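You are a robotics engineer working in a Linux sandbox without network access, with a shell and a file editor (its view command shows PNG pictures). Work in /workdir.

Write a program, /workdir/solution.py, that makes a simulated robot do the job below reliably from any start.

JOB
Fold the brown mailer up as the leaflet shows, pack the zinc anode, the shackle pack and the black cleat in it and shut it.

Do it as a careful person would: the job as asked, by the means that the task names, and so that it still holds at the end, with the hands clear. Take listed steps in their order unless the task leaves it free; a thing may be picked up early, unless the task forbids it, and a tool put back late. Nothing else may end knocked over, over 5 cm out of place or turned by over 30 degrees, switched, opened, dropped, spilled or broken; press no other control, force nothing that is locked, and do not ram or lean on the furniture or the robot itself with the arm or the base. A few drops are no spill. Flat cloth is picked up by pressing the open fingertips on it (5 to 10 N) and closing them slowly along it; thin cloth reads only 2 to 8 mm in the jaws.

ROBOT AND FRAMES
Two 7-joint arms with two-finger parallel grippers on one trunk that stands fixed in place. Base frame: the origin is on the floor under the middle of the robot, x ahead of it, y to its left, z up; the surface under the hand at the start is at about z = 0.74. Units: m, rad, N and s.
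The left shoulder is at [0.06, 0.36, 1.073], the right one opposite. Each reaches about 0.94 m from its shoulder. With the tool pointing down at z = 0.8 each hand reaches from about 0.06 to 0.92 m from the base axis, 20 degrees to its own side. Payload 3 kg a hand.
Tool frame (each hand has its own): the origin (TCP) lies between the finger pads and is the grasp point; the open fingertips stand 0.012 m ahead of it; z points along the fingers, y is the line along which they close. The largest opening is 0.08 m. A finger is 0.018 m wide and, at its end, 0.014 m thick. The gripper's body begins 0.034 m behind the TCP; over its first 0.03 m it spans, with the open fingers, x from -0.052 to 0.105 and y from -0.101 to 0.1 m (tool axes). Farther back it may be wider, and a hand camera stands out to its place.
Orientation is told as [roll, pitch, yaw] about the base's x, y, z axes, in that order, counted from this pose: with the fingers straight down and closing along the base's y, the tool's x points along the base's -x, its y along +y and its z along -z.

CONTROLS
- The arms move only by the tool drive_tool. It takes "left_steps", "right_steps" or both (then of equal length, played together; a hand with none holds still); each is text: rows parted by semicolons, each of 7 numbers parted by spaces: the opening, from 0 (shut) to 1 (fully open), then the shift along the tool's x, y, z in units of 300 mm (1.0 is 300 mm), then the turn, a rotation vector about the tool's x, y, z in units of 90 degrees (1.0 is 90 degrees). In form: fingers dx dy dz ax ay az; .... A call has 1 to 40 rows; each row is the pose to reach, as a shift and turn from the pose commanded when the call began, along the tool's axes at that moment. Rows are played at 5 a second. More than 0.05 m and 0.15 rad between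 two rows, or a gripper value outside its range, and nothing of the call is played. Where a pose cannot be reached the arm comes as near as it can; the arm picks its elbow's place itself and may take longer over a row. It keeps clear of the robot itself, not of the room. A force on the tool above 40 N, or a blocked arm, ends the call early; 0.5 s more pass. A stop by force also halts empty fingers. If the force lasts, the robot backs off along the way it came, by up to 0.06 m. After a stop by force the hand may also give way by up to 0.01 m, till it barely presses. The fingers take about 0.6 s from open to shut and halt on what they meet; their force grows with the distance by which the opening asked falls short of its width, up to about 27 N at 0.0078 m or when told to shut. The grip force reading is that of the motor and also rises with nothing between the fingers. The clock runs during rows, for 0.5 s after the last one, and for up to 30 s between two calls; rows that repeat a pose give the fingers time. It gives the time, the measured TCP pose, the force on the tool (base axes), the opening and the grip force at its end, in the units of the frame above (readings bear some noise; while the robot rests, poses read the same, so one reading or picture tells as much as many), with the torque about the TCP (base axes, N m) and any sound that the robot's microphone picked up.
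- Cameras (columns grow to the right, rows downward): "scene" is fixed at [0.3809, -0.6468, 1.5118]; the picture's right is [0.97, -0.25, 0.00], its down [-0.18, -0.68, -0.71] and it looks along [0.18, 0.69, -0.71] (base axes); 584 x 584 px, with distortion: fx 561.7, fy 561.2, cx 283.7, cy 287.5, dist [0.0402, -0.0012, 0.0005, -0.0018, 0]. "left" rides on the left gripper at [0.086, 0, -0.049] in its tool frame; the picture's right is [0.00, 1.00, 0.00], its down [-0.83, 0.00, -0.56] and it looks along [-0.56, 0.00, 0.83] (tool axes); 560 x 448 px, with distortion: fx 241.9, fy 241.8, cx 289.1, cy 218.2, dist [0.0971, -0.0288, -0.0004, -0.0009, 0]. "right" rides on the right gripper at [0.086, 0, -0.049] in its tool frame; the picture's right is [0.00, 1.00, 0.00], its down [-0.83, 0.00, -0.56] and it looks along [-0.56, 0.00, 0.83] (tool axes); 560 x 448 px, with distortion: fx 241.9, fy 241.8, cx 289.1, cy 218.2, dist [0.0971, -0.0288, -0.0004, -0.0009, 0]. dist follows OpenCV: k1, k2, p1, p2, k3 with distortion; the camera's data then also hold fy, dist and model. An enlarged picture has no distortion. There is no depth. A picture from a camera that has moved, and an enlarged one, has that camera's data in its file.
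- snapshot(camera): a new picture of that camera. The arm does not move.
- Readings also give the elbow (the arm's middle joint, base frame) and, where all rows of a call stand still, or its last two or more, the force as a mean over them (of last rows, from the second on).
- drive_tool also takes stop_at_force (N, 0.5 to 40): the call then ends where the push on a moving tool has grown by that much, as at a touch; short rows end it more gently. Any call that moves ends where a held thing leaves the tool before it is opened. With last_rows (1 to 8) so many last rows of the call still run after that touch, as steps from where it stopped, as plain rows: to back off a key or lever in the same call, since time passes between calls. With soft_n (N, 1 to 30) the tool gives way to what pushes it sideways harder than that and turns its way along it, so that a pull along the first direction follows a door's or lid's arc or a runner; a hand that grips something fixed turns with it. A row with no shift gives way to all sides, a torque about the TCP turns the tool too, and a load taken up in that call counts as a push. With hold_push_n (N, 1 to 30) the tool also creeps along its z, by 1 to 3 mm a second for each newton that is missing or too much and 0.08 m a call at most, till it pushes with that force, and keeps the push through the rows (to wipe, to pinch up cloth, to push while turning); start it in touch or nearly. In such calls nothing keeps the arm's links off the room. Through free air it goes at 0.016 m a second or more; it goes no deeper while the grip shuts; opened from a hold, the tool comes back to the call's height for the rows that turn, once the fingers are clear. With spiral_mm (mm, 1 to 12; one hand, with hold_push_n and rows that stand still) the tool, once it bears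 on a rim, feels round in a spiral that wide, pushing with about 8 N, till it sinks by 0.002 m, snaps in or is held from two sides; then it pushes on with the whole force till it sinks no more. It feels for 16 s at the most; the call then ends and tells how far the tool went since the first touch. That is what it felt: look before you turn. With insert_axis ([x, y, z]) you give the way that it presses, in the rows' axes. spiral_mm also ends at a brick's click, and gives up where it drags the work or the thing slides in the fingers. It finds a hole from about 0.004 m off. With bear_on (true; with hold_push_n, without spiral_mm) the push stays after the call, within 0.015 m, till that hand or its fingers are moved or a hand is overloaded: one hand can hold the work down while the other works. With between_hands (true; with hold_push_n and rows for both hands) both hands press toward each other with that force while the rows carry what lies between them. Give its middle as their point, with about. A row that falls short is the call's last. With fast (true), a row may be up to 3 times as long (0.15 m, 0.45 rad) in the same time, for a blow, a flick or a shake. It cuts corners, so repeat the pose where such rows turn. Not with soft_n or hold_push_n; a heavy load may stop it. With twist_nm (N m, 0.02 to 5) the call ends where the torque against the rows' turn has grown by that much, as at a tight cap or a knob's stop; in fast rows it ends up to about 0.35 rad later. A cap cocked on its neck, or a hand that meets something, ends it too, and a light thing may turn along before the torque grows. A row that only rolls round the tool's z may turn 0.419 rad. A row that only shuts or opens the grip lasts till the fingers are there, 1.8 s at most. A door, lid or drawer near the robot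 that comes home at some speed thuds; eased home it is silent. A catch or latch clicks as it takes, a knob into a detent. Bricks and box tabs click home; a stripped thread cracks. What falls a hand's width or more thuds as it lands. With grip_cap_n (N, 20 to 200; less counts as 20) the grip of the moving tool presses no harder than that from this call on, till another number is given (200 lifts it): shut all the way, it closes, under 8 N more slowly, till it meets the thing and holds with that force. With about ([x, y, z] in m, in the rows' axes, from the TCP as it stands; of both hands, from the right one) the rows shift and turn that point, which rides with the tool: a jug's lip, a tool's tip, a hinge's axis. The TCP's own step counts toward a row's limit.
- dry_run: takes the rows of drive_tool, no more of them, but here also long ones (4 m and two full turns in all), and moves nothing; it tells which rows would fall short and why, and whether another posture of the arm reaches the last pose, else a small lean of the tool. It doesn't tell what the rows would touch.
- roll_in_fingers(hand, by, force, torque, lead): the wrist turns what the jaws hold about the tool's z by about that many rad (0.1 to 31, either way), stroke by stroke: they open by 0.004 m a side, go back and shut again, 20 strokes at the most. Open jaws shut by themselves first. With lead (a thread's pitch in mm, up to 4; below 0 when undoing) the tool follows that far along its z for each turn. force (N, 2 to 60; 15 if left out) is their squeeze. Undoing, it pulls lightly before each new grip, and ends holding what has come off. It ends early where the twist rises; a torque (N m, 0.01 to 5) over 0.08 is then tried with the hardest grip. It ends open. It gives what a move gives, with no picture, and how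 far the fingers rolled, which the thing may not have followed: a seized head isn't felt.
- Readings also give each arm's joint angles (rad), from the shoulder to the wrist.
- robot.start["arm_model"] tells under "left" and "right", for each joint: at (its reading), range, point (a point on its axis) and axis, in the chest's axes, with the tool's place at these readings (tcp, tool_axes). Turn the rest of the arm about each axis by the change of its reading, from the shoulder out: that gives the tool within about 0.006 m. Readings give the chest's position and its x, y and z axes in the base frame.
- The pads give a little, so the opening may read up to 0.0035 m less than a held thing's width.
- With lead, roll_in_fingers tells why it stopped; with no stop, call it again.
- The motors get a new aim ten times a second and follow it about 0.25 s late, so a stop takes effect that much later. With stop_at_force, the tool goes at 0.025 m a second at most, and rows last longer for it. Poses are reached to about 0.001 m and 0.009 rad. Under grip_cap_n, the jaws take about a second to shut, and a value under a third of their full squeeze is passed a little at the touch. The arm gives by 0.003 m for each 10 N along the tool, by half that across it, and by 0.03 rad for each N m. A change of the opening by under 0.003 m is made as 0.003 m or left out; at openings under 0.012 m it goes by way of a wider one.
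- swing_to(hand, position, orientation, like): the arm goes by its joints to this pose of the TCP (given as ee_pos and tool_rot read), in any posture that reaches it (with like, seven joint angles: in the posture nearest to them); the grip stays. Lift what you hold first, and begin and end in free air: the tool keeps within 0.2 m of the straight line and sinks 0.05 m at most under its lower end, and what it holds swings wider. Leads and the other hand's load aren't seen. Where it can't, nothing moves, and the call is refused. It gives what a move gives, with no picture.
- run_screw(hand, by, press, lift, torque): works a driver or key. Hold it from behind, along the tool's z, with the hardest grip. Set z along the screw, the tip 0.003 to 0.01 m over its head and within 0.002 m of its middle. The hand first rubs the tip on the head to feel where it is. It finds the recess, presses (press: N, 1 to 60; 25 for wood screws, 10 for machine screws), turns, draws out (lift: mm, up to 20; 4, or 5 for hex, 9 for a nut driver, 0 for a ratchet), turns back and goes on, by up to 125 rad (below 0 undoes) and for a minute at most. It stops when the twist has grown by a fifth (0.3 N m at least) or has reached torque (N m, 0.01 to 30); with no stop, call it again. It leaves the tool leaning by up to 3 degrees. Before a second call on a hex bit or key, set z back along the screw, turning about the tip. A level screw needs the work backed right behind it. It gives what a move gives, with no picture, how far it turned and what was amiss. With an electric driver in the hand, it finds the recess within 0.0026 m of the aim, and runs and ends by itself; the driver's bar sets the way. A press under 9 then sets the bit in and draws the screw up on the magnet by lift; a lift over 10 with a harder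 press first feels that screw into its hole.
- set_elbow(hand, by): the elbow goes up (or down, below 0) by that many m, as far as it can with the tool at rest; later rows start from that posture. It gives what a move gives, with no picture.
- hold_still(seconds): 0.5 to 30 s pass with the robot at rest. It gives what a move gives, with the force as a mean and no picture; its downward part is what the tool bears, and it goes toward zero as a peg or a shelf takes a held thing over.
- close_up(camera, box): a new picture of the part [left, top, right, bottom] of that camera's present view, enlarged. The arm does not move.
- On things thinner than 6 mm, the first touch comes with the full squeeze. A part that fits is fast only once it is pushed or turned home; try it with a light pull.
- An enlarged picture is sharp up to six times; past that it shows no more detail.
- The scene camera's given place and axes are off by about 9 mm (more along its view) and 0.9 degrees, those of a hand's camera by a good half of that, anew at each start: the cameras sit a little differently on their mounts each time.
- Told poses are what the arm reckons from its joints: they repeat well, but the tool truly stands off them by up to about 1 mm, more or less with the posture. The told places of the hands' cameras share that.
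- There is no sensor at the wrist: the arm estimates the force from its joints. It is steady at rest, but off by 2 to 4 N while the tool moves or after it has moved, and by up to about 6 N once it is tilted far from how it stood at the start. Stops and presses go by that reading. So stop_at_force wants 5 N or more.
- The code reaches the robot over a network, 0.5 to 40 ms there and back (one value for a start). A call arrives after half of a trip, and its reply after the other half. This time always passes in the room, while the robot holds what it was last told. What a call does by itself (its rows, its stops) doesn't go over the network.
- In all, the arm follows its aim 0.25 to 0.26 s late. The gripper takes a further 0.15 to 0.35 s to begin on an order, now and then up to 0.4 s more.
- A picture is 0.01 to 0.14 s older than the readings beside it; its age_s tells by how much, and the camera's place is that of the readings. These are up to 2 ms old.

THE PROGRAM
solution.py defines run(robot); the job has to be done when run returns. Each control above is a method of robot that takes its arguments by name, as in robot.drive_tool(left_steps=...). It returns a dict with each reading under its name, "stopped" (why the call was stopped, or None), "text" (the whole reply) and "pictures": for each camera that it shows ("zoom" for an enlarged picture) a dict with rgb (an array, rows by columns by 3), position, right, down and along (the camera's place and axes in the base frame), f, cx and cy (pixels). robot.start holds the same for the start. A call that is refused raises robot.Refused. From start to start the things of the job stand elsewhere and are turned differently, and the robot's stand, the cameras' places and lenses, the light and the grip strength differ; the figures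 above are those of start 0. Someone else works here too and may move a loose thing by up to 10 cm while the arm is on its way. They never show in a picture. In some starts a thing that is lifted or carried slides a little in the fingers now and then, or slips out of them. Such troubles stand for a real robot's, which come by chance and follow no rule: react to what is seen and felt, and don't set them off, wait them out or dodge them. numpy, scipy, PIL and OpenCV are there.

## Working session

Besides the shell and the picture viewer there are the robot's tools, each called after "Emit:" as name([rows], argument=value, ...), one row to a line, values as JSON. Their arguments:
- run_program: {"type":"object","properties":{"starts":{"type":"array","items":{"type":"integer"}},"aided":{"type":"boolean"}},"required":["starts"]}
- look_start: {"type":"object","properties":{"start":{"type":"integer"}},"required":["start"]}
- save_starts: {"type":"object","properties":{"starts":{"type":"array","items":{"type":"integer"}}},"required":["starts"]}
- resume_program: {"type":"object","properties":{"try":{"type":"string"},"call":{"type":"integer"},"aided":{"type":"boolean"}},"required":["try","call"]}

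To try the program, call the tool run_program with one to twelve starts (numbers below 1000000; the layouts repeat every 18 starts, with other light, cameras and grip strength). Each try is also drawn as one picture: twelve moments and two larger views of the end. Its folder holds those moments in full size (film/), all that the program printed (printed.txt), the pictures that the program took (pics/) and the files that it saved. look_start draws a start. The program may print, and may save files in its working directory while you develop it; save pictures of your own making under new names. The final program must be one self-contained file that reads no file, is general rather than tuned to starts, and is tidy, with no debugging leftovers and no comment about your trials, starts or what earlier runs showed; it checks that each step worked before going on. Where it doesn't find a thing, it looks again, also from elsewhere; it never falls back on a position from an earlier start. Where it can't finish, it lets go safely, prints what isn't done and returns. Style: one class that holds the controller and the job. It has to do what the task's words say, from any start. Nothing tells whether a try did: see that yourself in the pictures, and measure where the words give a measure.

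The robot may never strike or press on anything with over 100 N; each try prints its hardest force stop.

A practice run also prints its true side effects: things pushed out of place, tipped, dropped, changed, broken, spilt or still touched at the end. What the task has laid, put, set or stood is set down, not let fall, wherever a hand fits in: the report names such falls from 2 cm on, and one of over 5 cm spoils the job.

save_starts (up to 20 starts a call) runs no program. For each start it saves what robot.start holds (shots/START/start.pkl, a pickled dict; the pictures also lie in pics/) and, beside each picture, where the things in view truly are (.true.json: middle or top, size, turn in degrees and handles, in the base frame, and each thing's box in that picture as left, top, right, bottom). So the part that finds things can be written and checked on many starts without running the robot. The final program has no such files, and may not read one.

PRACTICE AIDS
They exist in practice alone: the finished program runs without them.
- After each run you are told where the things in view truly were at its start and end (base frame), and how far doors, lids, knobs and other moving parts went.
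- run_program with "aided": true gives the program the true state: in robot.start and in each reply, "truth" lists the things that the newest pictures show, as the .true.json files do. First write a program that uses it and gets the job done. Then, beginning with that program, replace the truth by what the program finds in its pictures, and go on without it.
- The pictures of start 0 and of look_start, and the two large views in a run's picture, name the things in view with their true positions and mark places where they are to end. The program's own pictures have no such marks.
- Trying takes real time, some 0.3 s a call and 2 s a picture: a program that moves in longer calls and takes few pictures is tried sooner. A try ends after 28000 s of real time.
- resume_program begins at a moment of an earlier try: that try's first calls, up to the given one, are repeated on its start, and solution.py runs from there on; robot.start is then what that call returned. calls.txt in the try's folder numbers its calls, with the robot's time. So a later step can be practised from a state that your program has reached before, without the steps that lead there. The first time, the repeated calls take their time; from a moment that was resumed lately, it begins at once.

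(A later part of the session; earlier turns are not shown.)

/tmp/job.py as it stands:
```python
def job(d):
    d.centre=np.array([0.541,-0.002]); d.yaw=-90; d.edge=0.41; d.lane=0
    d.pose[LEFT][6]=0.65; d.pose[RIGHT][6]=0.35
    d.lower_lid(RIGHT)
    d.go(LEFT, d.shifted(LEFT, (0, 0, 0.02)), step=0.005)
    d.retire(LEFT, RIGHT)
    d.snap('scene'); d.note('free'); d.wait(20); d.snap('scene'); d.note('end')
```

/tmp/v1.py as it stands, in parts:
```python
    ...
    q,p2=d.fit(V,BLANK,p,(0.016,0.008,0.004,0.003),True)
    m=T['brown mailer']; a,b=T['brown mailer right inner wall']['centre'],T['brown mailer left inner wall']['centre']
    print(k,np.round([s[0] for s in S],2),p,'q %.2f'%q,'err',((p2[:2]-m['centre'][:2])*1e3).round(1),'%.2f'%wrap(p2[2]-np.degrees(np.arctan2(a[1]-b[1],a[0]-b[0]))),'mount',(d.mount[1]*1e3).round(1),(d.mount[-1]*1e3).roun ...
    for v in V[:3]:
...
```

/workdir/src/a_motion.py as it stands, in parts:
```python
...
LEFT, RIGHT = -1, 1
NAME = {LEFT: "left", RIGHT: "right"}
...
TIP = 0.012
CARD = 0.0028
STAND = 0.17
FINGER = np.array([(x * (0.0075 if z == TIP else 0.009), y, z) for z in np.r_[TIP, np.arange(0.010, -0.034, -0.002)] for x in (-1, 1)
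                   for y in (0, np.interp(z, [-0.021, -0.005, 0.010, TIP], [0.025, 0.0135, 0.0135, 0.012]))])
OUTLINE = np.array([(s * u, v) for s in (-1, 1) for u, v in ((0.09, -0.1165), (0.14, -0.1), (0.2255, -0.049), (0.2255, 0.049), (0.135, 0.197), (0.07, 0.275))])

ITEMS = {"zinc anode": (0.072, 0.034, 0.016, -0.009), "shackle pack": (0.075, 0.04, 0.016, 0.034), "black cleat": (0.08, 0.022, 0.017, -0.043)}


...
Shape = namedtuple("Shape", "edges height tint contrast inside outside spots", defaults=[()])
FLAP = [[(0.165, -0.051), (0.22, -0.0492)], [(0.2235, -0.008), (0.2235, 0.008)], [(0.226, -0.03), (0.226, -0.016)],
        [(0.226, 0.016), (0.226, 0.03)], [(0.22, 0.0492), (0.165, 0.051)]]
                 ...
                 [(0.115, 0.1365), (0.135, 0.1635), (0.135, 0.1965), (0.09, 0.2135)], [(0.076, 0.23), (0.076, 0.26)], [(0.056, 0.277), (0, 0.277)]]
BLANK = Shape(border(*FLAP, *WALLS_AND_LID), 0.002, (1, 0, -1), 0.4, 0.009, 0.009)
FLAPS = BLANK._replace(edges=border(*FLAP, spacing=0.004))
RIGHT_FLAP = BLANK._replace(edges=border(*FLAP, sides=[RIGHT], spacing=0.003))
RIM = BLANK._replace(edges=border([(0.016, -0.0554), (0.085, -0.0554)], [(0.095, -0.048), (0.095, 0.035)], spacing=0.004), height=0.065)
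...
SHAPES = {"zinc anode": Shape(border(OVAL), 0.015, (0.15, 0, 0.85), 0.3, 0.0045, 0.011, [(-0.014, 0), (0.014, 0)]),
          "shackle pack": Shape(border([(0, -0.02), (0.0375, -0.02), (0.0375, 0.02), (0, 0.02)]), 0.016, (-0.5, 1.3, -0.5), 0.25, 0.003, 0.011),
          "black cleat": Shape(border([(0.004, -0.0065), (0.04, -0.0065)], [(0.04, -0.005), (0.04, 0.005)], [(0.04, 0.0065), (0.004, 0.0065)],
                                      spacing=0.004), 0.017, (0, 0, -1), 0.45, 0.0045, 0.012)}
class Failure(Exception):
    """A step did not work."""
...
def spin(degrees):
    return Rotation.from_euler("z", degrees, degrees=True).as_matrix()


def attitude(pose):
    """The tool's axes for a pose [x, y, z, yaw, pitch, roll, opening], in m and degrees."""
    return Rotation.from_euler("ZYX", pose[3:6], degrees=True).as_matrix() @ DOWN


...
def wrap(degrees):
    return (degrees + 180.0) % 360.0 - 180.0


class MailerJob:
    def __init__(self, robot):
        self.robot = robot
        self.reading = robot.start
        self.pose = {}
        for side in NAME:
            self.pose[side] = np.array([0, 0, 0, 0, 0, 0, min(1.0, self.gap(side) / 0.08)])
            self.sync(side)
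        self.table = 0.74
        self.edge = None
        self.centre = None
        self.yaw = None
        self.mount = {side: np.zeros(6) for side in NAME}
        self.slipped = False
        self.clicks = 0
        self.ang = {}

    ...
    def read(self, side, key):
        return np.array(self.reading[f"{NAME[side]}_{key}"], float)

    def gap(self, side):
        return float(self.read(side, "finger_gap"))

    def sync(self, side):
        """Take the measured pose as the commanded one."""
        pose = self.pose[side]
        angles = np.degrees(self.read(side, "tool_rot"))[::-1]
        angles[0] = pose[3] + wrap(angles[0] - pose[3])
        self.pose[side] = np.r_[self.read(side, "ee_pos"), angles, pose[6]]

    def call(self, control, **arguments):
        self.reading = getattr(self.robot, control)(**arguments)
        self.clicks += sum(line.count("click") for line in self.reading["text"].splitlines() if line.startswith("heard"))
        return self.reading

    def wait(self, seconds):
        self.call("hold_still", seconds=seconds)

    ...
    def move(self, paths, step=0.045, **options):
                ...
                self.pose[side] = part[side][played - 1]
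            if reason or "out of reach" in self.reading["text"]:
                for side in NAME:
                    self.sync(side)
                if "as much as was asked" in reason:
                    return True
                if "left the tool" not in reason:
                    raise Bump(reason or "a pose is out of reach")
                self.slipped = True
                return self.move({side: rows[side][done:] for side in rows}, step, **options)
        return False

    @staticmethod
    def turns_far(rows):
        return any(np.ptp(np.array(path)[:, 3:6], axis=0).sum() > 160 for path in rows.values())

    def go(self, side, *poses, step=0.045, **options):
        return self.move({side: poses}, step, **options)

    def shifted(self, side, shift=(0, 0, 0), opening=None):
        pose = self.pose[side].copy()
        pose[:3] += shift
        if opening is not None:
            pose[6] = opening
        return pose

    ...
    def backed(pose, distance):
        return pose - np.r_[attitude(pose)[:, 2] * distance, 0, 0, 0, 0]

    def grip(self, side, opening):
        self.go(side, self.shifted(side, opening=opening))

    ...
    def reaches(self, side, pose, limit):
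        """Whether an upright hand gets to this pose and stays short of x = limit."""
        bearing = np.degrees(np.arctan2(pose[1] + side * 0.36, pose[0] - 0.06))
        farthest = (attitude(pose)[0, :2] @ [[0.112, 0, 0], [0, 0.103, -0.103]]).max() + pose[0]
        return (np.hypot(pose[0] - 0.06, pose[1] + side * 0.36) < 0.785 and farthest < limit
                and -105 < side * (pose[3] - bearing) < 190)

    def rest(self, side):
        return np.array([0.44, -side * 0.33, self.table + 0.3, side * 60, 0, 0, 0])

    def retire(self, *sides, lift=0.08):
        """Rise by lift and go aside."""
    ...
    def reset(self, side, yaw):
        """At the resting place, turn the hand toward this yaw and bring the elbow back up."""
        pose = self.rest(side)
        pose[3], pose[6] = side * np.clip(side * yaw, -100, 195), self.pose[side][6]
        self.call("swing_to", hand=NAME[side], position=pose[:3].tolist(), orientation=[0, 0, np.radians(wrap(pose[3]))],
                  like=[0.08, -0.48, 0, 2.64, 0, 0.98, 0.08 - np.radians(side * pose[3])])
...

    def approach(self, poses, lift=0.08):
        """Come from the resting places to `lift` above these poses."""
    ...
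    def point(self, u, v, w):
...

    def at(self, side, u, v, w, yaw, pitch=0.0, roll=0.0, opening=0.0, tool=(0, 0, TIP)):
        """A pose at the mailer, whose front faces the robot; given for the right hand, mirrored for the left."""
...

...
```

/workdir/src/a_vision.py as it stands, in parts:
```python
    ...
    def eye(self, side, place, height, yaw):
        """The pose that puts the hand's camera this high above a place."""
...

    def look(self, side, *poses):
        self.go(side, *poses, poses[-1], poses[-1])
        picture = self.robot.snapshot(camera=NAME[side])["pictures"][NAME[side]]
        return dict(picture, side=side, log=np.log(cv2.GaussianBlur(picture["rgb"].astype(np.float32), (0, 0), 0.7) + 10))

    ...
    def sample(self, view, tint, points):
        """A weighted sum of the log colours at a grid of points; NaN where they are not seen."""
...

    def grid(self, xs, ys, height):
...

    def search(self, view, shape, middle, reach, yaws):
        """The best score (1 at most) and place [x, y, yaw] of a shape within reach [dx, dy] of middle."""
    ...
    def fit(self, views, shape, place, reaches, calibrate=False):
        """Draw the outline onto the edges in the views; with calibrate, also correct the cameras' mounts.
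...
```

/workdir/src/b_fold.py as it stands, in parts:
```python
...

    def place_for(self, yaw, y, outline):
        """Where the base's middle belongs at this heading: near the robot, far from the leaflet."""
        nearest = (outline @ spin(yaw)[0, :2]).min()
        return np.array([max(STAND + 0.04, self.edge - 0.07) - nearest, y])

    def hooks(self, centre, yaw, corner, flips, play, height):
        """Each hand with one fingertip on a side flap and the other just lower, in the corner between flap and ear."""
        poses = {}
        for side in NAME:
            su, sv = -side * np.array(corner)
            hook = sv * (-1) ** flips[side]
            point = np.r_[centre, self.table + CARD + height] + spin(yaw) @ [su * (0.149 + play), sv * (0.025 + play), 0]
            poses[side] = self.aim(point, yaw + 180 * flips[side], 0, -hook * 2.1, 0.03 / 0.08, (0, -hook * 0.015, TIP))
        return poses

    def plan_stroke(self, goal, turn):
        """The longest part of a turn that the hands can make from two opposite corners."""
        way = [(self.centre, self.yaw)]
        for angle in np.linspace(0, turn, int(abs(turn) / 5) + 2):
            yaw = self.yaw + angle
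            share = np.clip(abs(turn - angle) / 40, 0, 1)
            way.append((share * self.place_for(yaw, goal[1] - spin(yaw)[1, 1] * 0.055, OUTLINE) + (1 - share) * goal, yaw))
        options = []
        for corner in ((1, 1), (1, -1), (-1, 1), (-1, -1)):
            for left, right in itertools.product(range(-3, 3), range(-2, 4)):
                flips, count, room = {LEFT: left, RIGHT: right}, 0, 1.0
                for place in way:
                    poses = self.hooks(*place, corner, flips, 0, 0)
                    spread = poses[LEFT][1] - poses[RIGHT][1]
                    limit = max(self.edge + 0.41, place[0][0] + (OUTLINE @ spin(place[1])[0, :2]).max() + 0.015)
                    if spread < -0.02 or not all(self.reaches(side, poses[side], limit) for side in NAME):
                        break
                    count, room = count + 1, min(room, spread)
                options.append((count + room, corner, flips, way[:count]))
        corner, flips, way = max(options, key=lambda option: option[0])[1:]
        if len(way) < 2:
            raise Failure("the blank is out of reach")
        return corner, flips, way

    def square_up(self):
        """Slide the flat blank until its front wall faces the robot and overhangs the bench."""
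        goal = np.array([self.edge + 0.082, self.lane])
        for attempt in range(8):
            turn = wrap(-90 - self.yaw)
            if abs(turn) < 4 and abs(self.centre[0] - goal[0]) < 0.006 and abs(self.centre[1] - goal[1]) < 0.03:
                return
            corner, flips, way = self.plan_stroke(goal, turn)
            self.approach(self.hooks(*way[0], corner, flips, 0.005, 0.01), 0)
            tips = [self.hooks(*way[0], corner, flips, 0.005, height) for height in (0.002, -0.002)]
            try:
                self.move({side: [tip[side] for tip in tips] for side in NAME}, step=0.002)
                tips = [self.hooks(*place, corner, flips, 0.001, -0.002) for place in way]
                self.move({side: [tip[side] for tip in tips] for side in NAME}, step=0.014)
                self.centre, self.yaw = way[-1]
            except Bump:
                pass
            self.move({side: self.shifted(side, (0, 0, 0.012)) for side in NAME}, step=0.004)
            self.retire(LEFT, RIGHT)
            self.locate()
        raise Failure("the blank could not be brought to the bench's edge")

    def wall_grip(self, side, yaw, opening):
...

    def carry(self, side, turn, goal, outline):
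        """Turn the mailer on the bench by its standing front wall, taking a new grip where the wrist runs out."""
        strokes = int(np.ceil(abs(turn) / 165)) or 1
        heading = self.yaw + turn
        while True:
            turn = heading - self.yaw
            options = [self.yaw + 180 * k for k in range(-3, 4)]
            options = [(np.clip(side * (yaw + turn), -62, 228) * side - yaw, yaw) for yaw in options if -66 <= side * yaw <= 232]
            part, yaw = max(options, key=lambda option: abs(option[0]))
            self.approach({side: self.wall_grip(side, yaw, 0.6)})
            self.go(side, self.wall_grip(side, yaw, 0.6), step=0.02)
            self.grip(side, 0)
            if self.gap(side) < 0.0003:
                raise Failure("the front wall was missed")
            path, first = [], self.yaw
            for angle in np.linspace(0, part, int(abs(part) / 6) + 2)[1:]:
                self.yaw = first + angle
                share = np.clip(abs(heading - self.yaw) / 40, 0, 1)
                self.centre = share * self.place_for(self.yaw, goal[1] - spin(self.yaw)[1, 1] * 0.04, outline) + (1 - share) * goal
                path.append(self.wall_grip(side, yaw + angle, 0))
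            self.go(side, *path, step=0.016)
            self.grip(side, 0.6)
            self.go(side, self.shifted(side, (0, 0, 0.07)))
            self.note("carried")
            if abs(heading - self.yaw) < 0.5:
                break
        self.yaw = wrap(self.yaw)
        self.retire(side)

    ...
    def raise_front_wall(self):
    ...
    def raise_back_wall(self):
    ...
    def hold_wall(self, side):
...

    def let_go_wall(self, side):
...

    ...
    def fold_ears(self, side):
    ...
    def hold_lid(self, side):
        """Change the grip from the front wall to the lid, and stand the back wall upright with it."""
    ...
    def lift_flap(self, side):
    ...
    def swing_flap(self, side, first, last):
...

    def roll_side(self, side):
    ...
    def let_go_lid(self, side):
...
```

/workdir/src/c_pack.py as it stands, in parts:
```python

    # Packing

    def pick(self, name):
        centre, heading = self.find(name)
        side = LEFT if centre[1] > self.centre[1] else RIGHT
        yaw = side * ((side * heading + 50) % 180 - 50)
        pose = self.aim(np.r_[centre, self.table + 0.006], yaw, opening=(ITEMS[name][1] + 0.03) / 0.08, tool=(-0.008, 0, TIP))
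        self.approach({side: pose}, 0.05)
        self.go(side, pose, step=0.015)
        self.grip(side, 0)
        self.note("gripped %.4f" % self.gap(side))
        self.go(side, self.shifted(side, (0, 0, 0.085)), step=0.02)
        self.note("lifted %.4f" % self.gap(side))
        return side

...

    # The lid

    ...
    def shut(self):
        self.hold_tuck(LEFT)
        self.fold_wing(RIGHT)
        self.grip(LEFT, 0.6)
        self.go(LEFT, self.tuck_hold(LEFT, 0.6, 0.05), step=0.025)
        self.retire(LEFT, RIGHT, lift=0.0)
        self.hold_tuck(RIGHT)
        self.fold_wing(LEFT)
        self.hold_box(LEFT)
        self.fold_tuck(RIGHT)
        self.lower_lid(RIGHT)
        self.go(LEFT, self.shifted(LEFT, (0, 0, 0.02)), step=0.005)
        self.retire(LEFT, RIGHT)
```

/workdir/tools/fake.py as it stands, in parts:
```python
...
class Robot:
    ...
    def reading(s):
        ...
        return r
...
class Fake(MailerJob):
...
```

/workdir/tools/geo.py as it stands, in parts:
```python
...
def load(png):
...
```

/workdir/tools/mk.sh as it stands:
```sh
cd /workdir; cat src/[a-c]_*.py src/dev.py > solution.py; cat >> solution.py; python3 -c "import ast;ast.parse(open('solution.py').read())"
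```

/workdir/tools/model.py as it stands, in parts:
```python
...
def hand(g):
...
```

View /workdir/view/a.png

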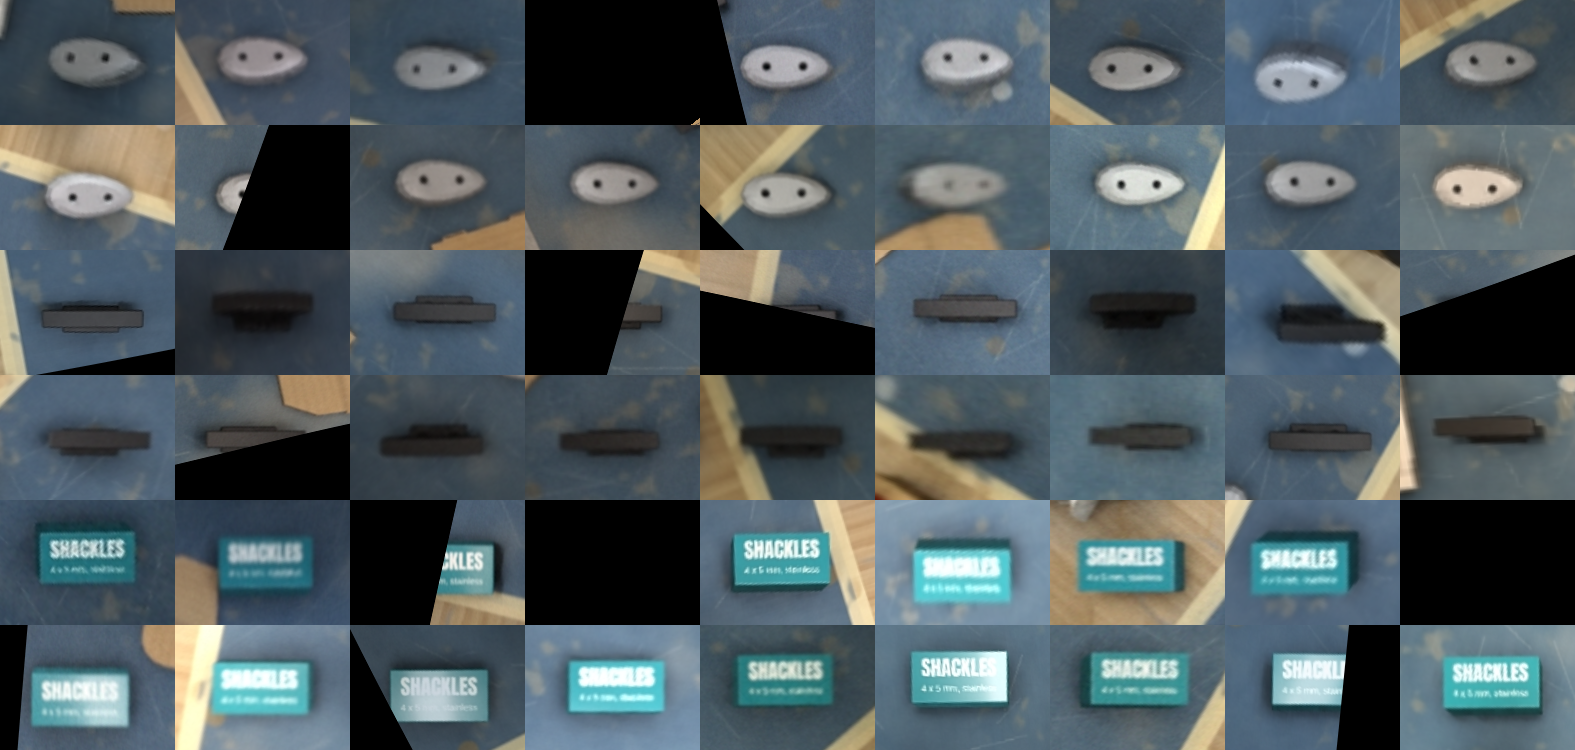

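```bash
cd /workdir; sed -i "s/; a,b=T\['brown mailer right inner wall'\]\['centre'\],T\['brown mailer left inner wall'\]\['centre'\]//; s/np.degrees(np.arctan2(a\[1\]-b\[1\],a\[0\]-b\[0\]))/m['yaw']/" /tmp/v1.py; python3 /tmp/v1.py 2>&1 | grep -v Warn
```

```text
0 [0.49 0.57 0.67 0.17] [   0.58     0.068 -165.   ] q 0.72 err [ 0.6 -2.5] -1.21 mount [  3.8  24.4 -25.9  -4.   -3.4  -5.8] [ 0. -0. -0. -0. -0.  0.] t 1.8 0.9
1 [0.45 0.58 0.63 0.15] [  0.672  -0.013 145.   ] q 0.67 err [-1.4  1.2] 0.06 mount [-0.3  1.   0.  -1.8 -4.8  4.4] [-0.  0.  0. -0. -0.  0.] t 1.6 0.5
2 [0.52 0.6  0.56 0.14] [   0.526    0.03  -100.   ] q 0.66 err [ 1.1 -1.7] -0.07 mount [-5.7 -5.7 -2.5 -2.5 -0.9  9.4] [ 1.1  0.8  8.2  3.7 -6.9 -7.1] t 1.8 0.6
3 [0.6  0.65 0.55 0.17] [  0.504  -0.056 -15.   ] q 0.67 err [-1.1  0.4] -0.52 mount [  0.5   0.2  -8.8  -1.6  -2.5 -10.7] [  1.   -1.  -17.2  -0.5  -7.3  -2.7] t 2.5 1.0
9 [0.48 0.41 0.5  0.28] [  0.569   0.17  175.   ] q 0.61 err [-2.2 -1.8] 1.23 mount [ -6.6   1.   11.5  -4.6  -3.2 -13.7] [-3.2 -0.5 16.1 -0.1 -1.1 -2.6] t 2.6 0.9
14 [0.33 0.47 0.57 0.11] [   0.688    0.122 -165.   ] q 0.61 err [ 0.6 -3. ] -1.04 mount [  1.9  -9.3 -29.3  -3.    1.2  -1.8] [-0.  0. -0. -0. -0.  0.] t 2.3 0.7
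[ 0.169 -0.051] 0.3 0.3; [ 0.177 -0.051] 0.0 0.3; [ 0.185 -0.05 ] 0.0 0.3; [ 0.193 -0.05 ] 0.0 0.0; [ 0.2  -0.05] -0.2 -0.2; [ 0.208 -0.05 ] -0.5 -0.2; [ 0.216 -0.049] -0.5 -0.2; [ 0.224 -0.004] -0.1 0.0; [0.224 0.004] 0.0 0.0; [ 0.226 -0.026] -0.2 0.3; [ 0.226 -0.019] -0.5 -0.5; [0.226 0.019] -1.0 -0.7; [0.226 0.026] -0.2 0.3; [0.216 0.049] 0.5 0.4; [0.208 0.05 ] 0.5 0.8; [0.2  0.05] 0.8 0.8; [0.193 0.05 ] 0.8 0.8; [0.185 0.05 ] 0.9 0.8; [0.177 0.051] 1.1 1.0; [0.169 0.051] 1.1 1.1; [ 0.02  -0.117] 0.0 0.0; [ 0.028 -0.117] 0.0 0.0; [ 0.036 -0.117] 0.0 0.0; [ 0.044 -0.117] 0.0 0.0; [ 0.052 -0.117] 0.0 0.0; [ 0.06  -0.117] 0.0 0.0; [ 0.068 -0.117] 0.0 0.0; [ 0.076 -0.117] 0.0 0.0; [ 0.084 -0.117] -0.2 -0.2; [ 0.118 -0.11 ] 0.3 0.3; [ 0.124 -0.106] 0.5 0.5; [ 0.131 -0.103] 0.8 0.5; [ 0.137 -0.099] 1.0 0.8; [ 0.14  -0.093] -0.2 -0.2; [ 0.14  -0.085] 0.0 -0.2; [ 0.14  -0.077] -0.2 -0.2; [ 0.14  -0.069] 0.0 -0.4; [0.14  0.069] -0.4 -0.2; [0.14  0.077] -0.2 -0.2; [0.14  0.085] -0.5 -0.2; [0.14  0.093] -0.5 -0.5; [0.118 0.14 ] 1.3 1.3; [0.123 0.147] 1.5 1.8; [0.128 0.153] 1.8 1.8; [0.133 0.16 ] 1.3 1.3; [0.135 0.168] 0.5 0.8; [0.135 0.176] 0.5 0.8; [0.135 0.184] 0.5 0.8; [0.135 0.192] 0.5 0.8; [0.131 0.198] -0.7 -0.6; [0.124 0.201] -1.0 -0.7; [0.116 0.204] -1.2 -0.9; [0.109 0.206] -1.2 -1.0; [0.101 0.209] -1.5 -1.2; [0.094 0.212] -1.7 -1.5; [0.076 0.234] 2.0 1.8; [0.076 0.241] 2.0 1.8; [0.076 0.249] 2.0 1.8; [0.076 0.256] 1.3 1.3; [0.052 0.277] 0.3 0.0; [0.044 0.277] 0.3 0.3; [0.036 0.277] 0.3 0.3; [0.028 0.277] 0.3 0.3; [0.02  0.277] 0.3 0.5; [0.012 0.277] 0.3 0.3; [0.004 0.277] 0.3 0.3; 
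```

View /workdir/view/a.png

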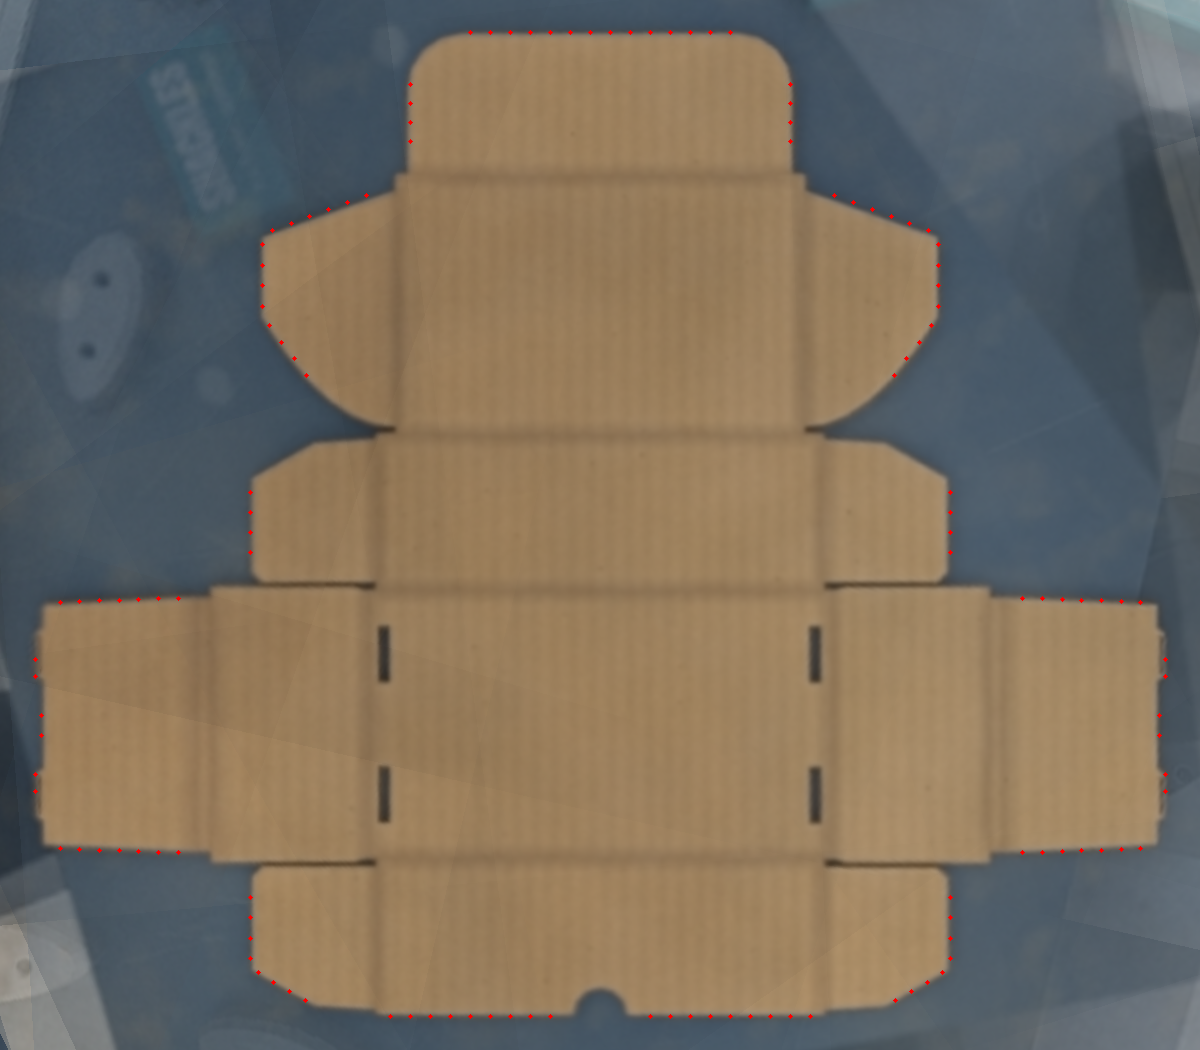

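```bash
cd /workdir; python3 - <<'E'
p='src/a_motion.py'; s=open(p).read()
a=s.index("FLAP = [["); b=s.index("BLANK = Shape")
s=s[:a]+'''FLAP = [[(0.165, -0.0517), (0.22, -0.0492)], [(0.2235, -0.012), (0.2235, 0.012)], [(0.226, -0.036), (0.226, -0.021)],
        [(0.226, 0.021), (0.226, 0.036)], [(0.22, 0.0492), (0.165, 0.0517)]]
WALLS_AND_LID = [[(0.016, -0.1169), (0.088, -0.1169)], [(0.115, -0.1127), (0.1398, -0.0985), (0.1398, -0.065)], [(0.1398, 0.065), (0.1398, 0.097)],
                 [(0.116, 0.135), (0.1356, 0.162), (0.1356, 0.1955), (0.09, 0.2115)], [(0.078, 0.23), (0.078, 0.254)], [(0.056, 0.277), (0, 0.277)]]
'''+s[b:]
s=s.replace("        self.slipped = False\n","        self.mat = None\n        self.lane = None\n        self.places = {}\n        self.standing = False\n",1)
s=s.replace("                self.slipped = True\n","")
s=s.replace('''ITEMS = {"zinc anode": (0.072, 0.034, 0.016, -0.009), "shackle pack": (0.075, 0.04, 0.016, 0.034), "black cleat": (0.08, 0.022, 0.017, -0.043)}
''','''HAND = np.array([(0, -0.103), (0, 0.103), (0.112, 0), (-0.052, 0)])

# Each item's length and width, its width in the jaws, and its place (u) in the mailer.
Item = namedtuple("Item", "length width held u")
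ITEMS = {"zinc anode": Item(0.072, 0.034, 0.033, -0.009), "shackle pack": Item(0.075, 0.04, 0.039, 0.034),
         "black cleat": Item(0.08, 0.022, 0.013, -0.043)}
''')
s=s.replace("farthest = (attitude(pose)[0, :2] @ [[0.112, 0, 0], [0, 0.103, -0.103]]).max() + pose[0]","farthest = (HAND @ attitude(pose)[0, :2]).max() + pose[0]")
open(p,'w').write(s)
E
cat >> src/a_vision.py <<'E'

    def tour(self):
        """Pictures of the whole work place, from three sides with each hand."""
        views = []
        for side in (RIGHT, LEFT):
            self.reset(side, 0)
            for x, y, yaw in ((0.47, 0.14, 0), (0.58, -0.02, 90), (0.69, 0.14, 180)):
                views.append(self.look(side, self.eye(side, (x, 0.04 - side * y), 0.41, side * yaw)))
            self.retire(side, lift=0)
        return views

    def boundary(self, views, xs, ys, axis):
        """Where the blue mat begins, going along xs (axis 0) or ys (axis 1)."""
        blue = np.moveaxis([self.sample(view, (-1, 0, 1), self.grid(xs, ys, 0)) for view in views], axis + 1, 0)
        rise = np.nan_to_num(np.tanh((blue[6:] - blue[:-6]) / 0.3)).sum(axis=(1, 2))
        return (xs, ys)[axis][3 + np.convolve(rise, np.ones(5), "same").argmax()]

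    def spot(self, name, views):
        """Search the bench for an item."""
        middle, reach = (self.edge + 0.26, np.mean(self.mat)), (0.25, np.ptp(self.mat) / 2 + 0.1)
        score, place = max((self.search(view, SHAPES[name], middle, reach, range(0, 180, 10)) for view in views), key=lambda found: found[0])
        self.note("spot %s %.2f %s" % (name, score, place))
        if score < 0.55:
            raise Failure(f"the {name} was not found")
        self.places[name] = place

    def survey(self):
        """Find the blank, correct the cameras' mounts on it, and find the bench's edge, the mat and the items."""
        views = self.tour()
        place = max((self.search(view, BLANK, (0.58, 0.04), (0.26, 0.3), range(-180, 180, 5)) for view in views), key=lambda found: found[0])[1]
        share, place = self.fit(views, BLANK, place, (0.018, 0.008, 0.004, 0.003), calibrate=True)
        if share < 0.5:
            raise Failure("the blank was not found")
        self.centre, self.yaw = place[:2], wrap(place[2])
        self.edge = self.boundary(views, np.arange(0.24, 0.55, 0.001), np.arange(-0.35, 0.45, 0.004), 0)
        xs = self.edge + np.arange(0.02, 0.38, 0.004)
        self.mat = [self.boundary(views, xs, -side * np.arange(0.62, 0.15, -0.002), 1) for side in (RIGHT, LEFT)]
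        self.lane = np.clip(np.mean(self.mat), -0.02, 0.05)
        self.note("survey %.2f edge %.4f mat %s mounts %s %s" % (share, self.edge, np.round(self.mat, 3), *(1e3 * m for m in self.mount.values())))
        for name in ITEMS:
            self.spot(name, views)

    def locate(self, shape):
        """Find the mailer again, with both hands out of the way before and after. Gives the picture."""
        for aside, height in ((0, 0.38), (0.08, 0.43), (-0.08, 0.43)):
            over = self.point(aside, 0.07 if shape is BLANK else -0.03, 0)[:2]
            view = self.look(RIGHT, self.eye(RIGHT, over, height, (self.yaw + 135) % 180 - 45))
            place = self.search(view, shape, self.centre, (0.13, 0.13), self.yaw + np.arange(-48, 49, 4))[1]
            share, place = self.fit([view], shape, place, (0.008, 0.004, 0.003))
            if share > 0.6:
                self.centre, self.yaw = place[:2], wrap(place[2])
                self.note("located %.2f" % share)
                self.go(RIGHT, self.rest(RIGHT))
                return view
        raise Failure("the mailer was not found")
E
python3 - <<'E'
p='/workdir/src/c_pack.py'; s=open(p).read()
a=s.index("    # Packing"); b=s.index("    # The lid")
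s=s[:a]+'''    # The items

    def grasp(self, name, place):
        """The hand and its pose for an item; the hand turns a little askew where that keeps it over free bench."""
        side = LEFT if place[1] > self.lane else RIGHT
        options = []
        for askew, flip in itertools.product((0, -15, 15, -28, 28), range(-3, 4)):
            pose = self.aim([*place[:2], self.table + 0.006], place[2] + askew + 180 * flip, opening=(ITEMS[name].width + 0.036) / 0.08, tool=(-0.008, 0, TIP))
            x, y = (HAND @ attitude(pose)[:2, :2].T + pose[:2]).T
            crowding = np.max([0 * x, x - self.edge - 0.41, y - self.mat[1] - 0.06, self.mat[0] - 0.06 - y,
                               self.standing * np.minimum(0.15 - np.abs(y - self.centre[1]), 0.09 - np.abs(x - self.centre[0]))])
            if -75 <= side * pose[3] <= 185:
                options.append((crowding + abs(askew) * 0.0003 + abs(pose[3] - side * 40) * 0.00001, pose))
        return side, min(options, key=lambda option: option[0])[1]

    def find(self, name):
        """Look at an item from right above, and search the bench if it is gone. The hand stays over it."""
        shape, busy = SHAPES[name], None
        for attempt in range(5):
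            expected = self.places[name]
            side, pose = self.grasp(name, expected)
            if busy != side:
                if busy:
                    self.retire(busy, lift=0)
                self.reset(side, pose[3])
            view = self.look(side, self.eye(side, expected[:2], 0.29, pose[3]))
            score, place = self.search(view, shape, expected[:2], (0.13, 0.13), range(0, 180, 6))
            busy = side
            if score < 0.55:
                self.retire(side, lift=0)
                self.spot(name, self.tour())
                busy = None
                continue
            self.places[name] = place = self.fit([view], shape, place, (0.005, 0.003))[1]
            self.note("found %s %.2f %s" % (name, score, place))
            if np.linalg.norm(place[:2] - expected[:2]) < 0.035 and self.grasp(name, place)[0] == side:
                return self.grasp(name, place)
        raise Failure(f"the {name} was not found")

    def check_held(self, side, name):
        if not -0.004 < self.gap(side) - ITEMS[name].held < 0.005:
            raise Failure(f"the {name} is not in the jaws")

    def pick(self, name):
        side, pose = self.find(name)
        self.go(side, pose + [0, 0, 0.12, 0, 0, 0, 0], pose + [0, 0, 0.04, 0, 0, 0, 0], pose + [0, 0, 0.018, 0, 0, 0, 0])
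        if self.go(side, pose, step=0.005, stop_at_force=12):
            raise Failure(f"the fingers met something at the {name}")
        self.grip(side, 0)
        self.note("gripped %.4f" % self.gap(side))
        self.check_held(side, name)
        self.go(side, self.shifted(side, (0, 0, 0.028)), step=0.012)
        self.check_held(side, name)
        return side

    def clearance(self, name, place):
        """How far an item at this place keeps from the mailer's way, from the hands' work and from the other items."""
        corners = np.multiply([(-1, -1), (1, -1), (1, 1), (-1, 1)], ITEMS[name][:2]) / 2 @ spin(place[2])[:2, :2].T + place[:2]
        outline = OUTLINE @ spin(self.yaw)[:2, :2].T
        slide = cv2.convexHull(np.float32([*(outline + self.centre), *(outline + self.route(self.edge_place(), wrap(-90 - self.yaw), OUTLINE)[0][0])]))
        aside = np.abs(corners[:, 1] - self.lane).min()
        return min(aside - 0.26, max(aside - 0.355, WORK - 0.062 - corners[:, 0].max(), corners[:, 0].min() - WORK + 0.004),
                   *(-cv2.pointPolygonTest(slide, tuple(corner), True) - 0.012 for corner in corners),
                   *(np.linalg.norm(place[:2] - other[:2]) - 0.06 for key, other in self.places.items() if key != name))

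    def park(self, name):
        """Set an item aside if it lies in the way."""
        place = self.places[name]
        if self.clearance(name, place) > 0:
            return
        side = self.pick(name)
        spots = [np.array([self.edge + x, y, 0]) for x in np.arange(0.06, 0.37, 0.01) for y in self.lane - side * np.arange(0.29, 0.4, 0.01)
                 if y == self.lane - side * 0.29 or self.mat[0] + 0.03 < y < self.mat[1] - 0.03]
        others = [other[:2] for key, other in self.places.items() if key != name]
        spot = max(spots, key=lambda spot: min(self.clearance(name, spot), np.linalg.norm(others - spot[:2], axis=1).min() - 0.085, 0.015)
                   - 0.01 * np.linalg.norm(spot[:2] - place[:2]))
        pose = self.aim([*spot[:2], self.table + 0.0075], 0, tool=(-0.008, 0, TIP))
        self.go(side, pose + [0, 0, 0.028, 0, 0, 0, 0], step=0.025)
        self.check_held(side, name)
        self.go(side, pose, step=0.006, stop_at_force=8)
        self.places[name] = spot
        self.grip(side, (self.gap(side) + 0.025) / 0.08)
        self.note("parked %s %s" % (name, spot))
        self.retire(side)

    def pack(self, name):
        side = self.pick(name)
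        u, out = side * ITEMS[name].u, self.shifted(side)
        out[1] = self.centre[1] - side * max(0.26, abs(out[1] - self.centre[1]))
        self.go(side, out, self.at(side, 0.26, -0.03, 0.034, 0), self.at(side, 0.22, -0.02, 0.09, 0), step=0.03)
        self.check_held(side, name)
        self.go(side, self.at(side, u, -0.012, 0.09, 0), self.at(side, u, -0.003, 0.075, 0), self.at(side, u, -0.003, 0.03, 0), step=0.02)
        self.go(side, self.at(side, u, -0.003, 0.0205, 0), step=0.004)
        self.note("lowered %.4f" % self.gap(side))
        self.check_held(side, name)
        self.grip(side, (self.gap(side) + 0.008) / 0.08)
        self.go(side, self.shifted(side, (0, 0, 0.03)), self.shifted(side, (-0.02, 0, 0.07)), step=0.02)
        self.retire(side, lift=0.0)

'''+s[b:]
open(p,'w').write(s)

p='/workdir/src/b_fold.py'; s=open(p).read()
a=s.index("    def place_for"); b=s.index("    def hooks")
s=s[:a]+'''    def edge_place(self):
        """Where the base's middle belongs for the front wall to overhang the bench."""
        return np.array([self.edge + 0.082, self.lane])

    def route(self, goal, turn, outline):
        """The places (centre, yaw) through a turn that ends at goal; they keep near the robot, far from the leaflet."""
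        places = []
        for angle in np.linspace(0, turn, int(abs(turn) / 5) + 2):
            axes = spin(self.yaw + angle)
            centre = np.array([max(STAND + 0.04, self.edge - 0.07) - (outline @ axes[0, :2]).min(), goal[1] - axes[1, 1] * 0.05])
            share = np.clip(abs(turn - angle) / 40, 0, 1)
            places.append((share * centre + (1 - share) * goal, self.yaw + angle))
        return places

'''+s[b:]
a=s.index("        way = [(self.centre, self.yaw)]"); b=s.index("        options = []\n        for corner in ((1, 1)")
s=s[:a]+"        way = [(self.centre, self.yaw), *self.route(goal, turn, OUTLINE)]\n"+s[b:]
s=s.replace("        goal = np.array([self.edge + 0.082, self.lane])\n","        goal = self.edge_place()\n")
s=s.replace("            self.retire(LEFT, RIGHT)\n            self.locate()","            self.retire(LEFT, RIGHT)\n            self.locate(BLANK)")
a=s.index("    def carry"); b=s.index("    # Walls")
s=s[:a]+'''    def carry(self, side, turn, goal, outline):
        """Turn the mailer on the bench by its standing front wall, taking a new grip where the wrist runs out."""
        heading = self.yaw + turn
        while abs(heading - self.yaw) > 0.5:
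            turn = heading - self.yaw
            options = [self.yaw + 180 * k for k in range(-3, 4)]
            options = [(np.clip(side * (yaw + turn), -62, 228) * side - yaw, yaw) for yaw in options if -66 <= side * yaw <= 232]
            part, yaw = max(options, key=lambda option: abs(option[0]))
            self.approach({side: self.wall_grip(side, yaw, 0.6)})
            self.go(side, self.wall_grip(side, yaw, 0.6), step=0.02)
            self.pinch(side, "front wall")
            path, first = [], self.yaw
            for centre, turned in self.route(goal, turn, outline)[1:]:
                if abs(turned - first) < abs(part) + 0.1:
                    self.centre, self.yaw = centre, turned
                    path.append(self.wall_grip(side, yaw + turned - first, 0))
            self.go(side, *path, step=0.016)
            self.grip(side, 0.6)
            self.note("carried")
            self.retire(side)
        self.yaw = wrap(self.yaw)

'''+s[b:]
s=s.replace('''        self.grip(side, 0)
        if self.gap(side) < 0.0003:
            raise Failure("the front wall was missed")
''','''        self.pinch(side, "front wall")
''')
s=s.replace('''        self.grip(side, 0)
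        self.note("lid gripped''','''        self.pinch(side, "lid")
        self.note("lid gripped''')
open(p,'w').write(s)

p='/workdir/src/c_pack.py'; s=open(p).read()
s=s.replace('''        self.grip(side, 0)
        if self.gap(side) < 0.0003:
            raise Failure("the tuck was missed")
''','''        self.pinch(side, "tuck")
''')
s=s.replace('''        self.grip(side, 0)
        self.go(side, *[grip(angle) for angle in range(5''','''        self.pinch(side, "tuck")
        self.go(side, *[grip(angle) for angle in range(5''')
open(p,'w').write(s)

p='/workdir/src/a_motion.py'; s=open(p).read()
s=s.replace('''    @staticmethod
    def aim(''','''    def pinch(self, side, panel):
        self.grip(side, 0)
        if not 0.0008 < self.gap(side) < 0.006:
            raise Failure(f"the {panel} was missed")

    @staticmethod
    def aim(''')
s=s.replace("STAND = 0.17\n","STAND = 0.17\nWORK = 0.54\n")
open(p,'w').write(s)
E
cat > src/c_run.py <<'E'

    # The job

    def release(self):
        """Let go of everything and bring both hands to their resting places."""
        for side in NAME:
            self.sync(side)
            if np.linalg.norm(self.pose[side][:3] - self.rest(side)[:3]) > 0.01:
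                try:
                    self.grip(side, min(1.0, (self.gap(side) + 0.025) / 0.08))
                    self.sync(side)
                    self.go(side, self.backed(self.pose[side], 0.06), step=0.015)
                    self.retire(side, lift=0.03)
                except Bump:
                    self.go(side, self.shifted(side, (0, 0, 0.1)))

    def persist(self, step, *arguments, tries=3):
        """Do a step, and begin it anew with free hands if it fails."""
        for attempt in range(1, tries + 1):
            try:
                return step(*arguments)
            except Failure as failure:
                self.note("RETRY %s" % failure)
                if attempt == tries:
                    raise
                self.release()

    def fold_walls(self):
        self.square_up()
        self.raise_front_wall()
        self.locate(FLAPS)
        self.carry(LEFT, 70 - self.yaw, np.array([max(0.262, self.edge - 0.13) + 0.281, self.lane]), OUTLINE[[2, 3, 4, 5, 8, 9, 10, 11]])
        self.locate(FLAPS)
        self.raise_back_wall()
        self.standing = True
        self.locate(FLAPS)
        self.carry(RIGHT, -90 - self.yaw, np.array([WORK, self.lane]), OUTLINE[[2, 3, 8, 9]])
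        self.locate(FLAPS)

    def fold_sides(self):
        self.hold_wall(LEFT)
        self.fold_ears(RIGHT)
        self.let_go_wall(LEFT)
        self.hold_wall(RIGHT)
        self.fold_ears(LEFT)
        self.lift_flap(LEFT)
        self.swing_flap(LEFT, 40, 90)
        self.wait(2)
        self.swing_flap(LEFT, 85, 38)
        self.hold_lid(RIGHT)
        self.roll_side(LEFT)
        self.let_go_lid(RIGHT)
        self.locate(RIGHT_FLAP)
        self.hold_wall(LEFT)
        self.lift_flap(RIGHT)
        self.roll_side(RIGHT)
        self.let_go_wall(LEFT)
        self.locate(RIM)

    def work(self):
        self.move({side: self.rest(side) for side in NAME})
        self.persist(self.survey)
        for name in ITEMS:
            self.persist(self.park, name)
        self.fold_walls()
        self.fold_sides()
        for name in ITEMS:
            self.persist(self.pack, name, tries=4)
        self.locate(RIM)
        self.shut()
        self.locate(RIM)
E
cat > src/dev.py <<'E'


SHORT = {'right':'R','left':'L','front':'F','back':'B','wall':'w','ear':'e','outer':'o','inner':'i','top':'t','lid':'lid','wing':'wg','tuck':'tuck','flap':''}
np.set_printoptions(precision=3, suppress=True, linewidth=200)
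class Dev(MailerJob):
    def __init__(s, robot):
        s.lines = []; s.n = 0; s.th = {}; s.now = {}
        MailerJob.__init__(s, robot)
        s.keep(robot.start)
    def keep(s, r):
        s.now = {t['name']: t for t in r.get('truth', []) or []}
        s.th.update(s.now)
    def call(s, control, **kw):
        s.n += 1
        r = MailerJob.call(s, control, **kw); s.keep(r)
        snd = [l for l in r['text'].split('\n') if 'sound' in l.lower() or 'click' in l or 'thud' in l or 'heard' in l]
        if r.get('stopped') or 'out of reach' in r['text'] or snd:
            s.log('#%d !!' % s.n, (r.get('stopped') or '')[:110], [l[:250] for l in r['text'].split('\n') if 'out of reach' in l] or '', snd or '')
        return r
    def move(s, paths, step=0.045, **o):
        r = MailerJob.move(s, paths, step, **o)
        for h in paths:
            e = s.read(h, 'ee_pos') - s.pose[h][:3]
            if np.linalg.norm(e) > 0.0025: s.log('#%d off %s' % (s.n, NAME[h]), (e * 1e3).round(1), s.read(h, 'force'))
        return r
    def snap(s, *cams):
        for c in cams: s.call('snapshot', camera=c)
    def log(s, *a): s.lines.append(' '.join(str(x) for x in a))
    def note(s, tag, joints=False):
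        a = ' '.join(''.join(SHORT[w] for w in n.split()[2:]) + '=%.0f' % t['now'] for n, t in sorted(s.now.items()) if 'now' in t and 'mailer' in n and abs(t['now']) > 1.4)
        b = s.now.get('brown mailer')
        if b is None or s.centre is None: b = ''
        else: b = 'd(%.1f %.1f %.0f) %.1f t%s' % (*((np.array(b['centre']) - np.r_[s.centre, 0.741]) * 1e3 @ spin(s.yaw)), wrap(b['yaw'] - s.yaw), b['tilt'])
        for n in ITEMS:
            if n in tag and n in s.now: a = 'true %s %s' % (s.now[n]['centre'], s.now[n]['yaw'] % 180)
        if tag.startswith(('located', 'survey')): b += ' at %s %.1f' % (s.centre, s.yaw)
        f = ' '.join('%s(%.0f %.0f %.0f)' % (NAME[h][0], *s.read(h, 'force')) for h in NAME)
        s.log('#%d %s t%.0f %s | %s | %s' % (s.n, tag, s.reading['time_s'], a, b, f), *([s.read(h, 'joint angles').round(1) for h in NAME] if joints else []))
def run(robot):
    d = Dev(robot)
    try: job(d)
    except Failure as e:
        d.log('FAILED', e); d.snap('scene', 'left', 'right'); d.note('end', True)
    except Exception:
        import traceback; d.log(traceback.format_exc())
    finally:
        d.log('STATE', dict(edge=d.edge, lane=d.lane, mat=d.mat, mount={k: v.round(5).tolist() for k, v in d.mount.items()}))
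        open('log.txt', 'w').write('\n'.join(d.lines) + '\n')
E
sed -i 's/picture = self.robot.snapshot(camera=NAME\[side\])\["pictures"\]\[NAME\[side\]\]/picture = self.call("snapshot", camera=NAME[side])["pictures"][NAME[side]]/' src/a_vision.py
python3 - <<'E'
import pickle
s=pickle.load(open('/workdir/shots/0/start.pkl','rb')); print([k for k in s]); print({k:(v if k!='rgb' else v.shape) for k,v in s['pictures']['left'].items()})
E
grep -n "time_s" -A3 runs/043_start0/printed.txt | head; sed -i 's/^        s.now = {t\[.name.\]: t for t in r.get(.truth., \[\]) or \[\]}/        s.now = {t["name"]: t for t in r.get("truth", []) or []}/' src/dev.py
```

```text
['stopped', 'text', 'time_s', 'left_ee_pos', 'left_tool_rot', 'left_force', 'left_moment', 'left_finger_gap', 'left_gripper_force', 'left_joint angles', 'left_elbow', 'right_ee_pos', 'right_tool_rot', 'right_force', 'right_moment', 'right_finger_gap', 'right_gripper_force', 'right_joint angles', 'right_elbow', 'chest position', 'chest axes', 'pictures', 'arm_model']
{'position': array([0.4574, 0.3169, 1.1269]), 'right': array([-5.0e-04,  1.0e+00,  1.1e-03]), 'down': array([ 8.268e-01, -2.000e-04,  5.627e-01]), 'along': array([ 0.5627,  0.0013, -0.8268]), 'f': 241.9, 'cx': 289.1, 'cy': 218.2, 'fy': 241.8, 'dist': array([ 0.0971, -0.0288, -0.0004, -0.0009,  0.    ]), 'model': 'radial', 'age_s': 0.121, 'rgb': (448, 560, 3)}
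```

```bash
cd /workdir; python3 - <<'E'
p='/workdir/src/a_motion.py'; s=open(p).read()
s=s.replace('''        self.reading = getattr(self.robot, control)(**arguments)
        self.clicks += sum(line.count("click") for line in self.reading["text"].splitlines() if line.startswith("heard"))
        return self.reading
''','''        reply = getattr(self.robot, control)(**arguments)
        self.reading = {**self.reading, **reply}
        self.clicks += sum(line.count("click") for line in reply["text"].splitlines() if line.startswith("heard"))
        return reply
''')
open(p,'w').write(s)
E
cat > /tmp/t14.py <<'E'
import sys; sys.path.insert(0,'/workdir/tools')
from fake import *
d=Fake(0.3,0); d.look=lambda side,*p: d.go(side,*p)
d.move({side: d.rest(side) for side in NAME}); d.tour(); print(d.robot.t)
E
python3 /tmp/t14.py
cat > /tmp/job.py <<'E'
def job(d):
    import json
    d.move({side: d.rest(side) for side in NAME})
    try:
        d.survey()
        for n in ITEMS:
            side, pose = d.find(n); d.log(pose, d.clearance(n, d.places[n])); d.retire(side, lift=0)
        d.locate(BLANK)
    finally: json.dump(d.th, open('truth.json', 'w'))
E
bash tools/mk.sh < /tmp/job.py
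```

```text
25.7
```

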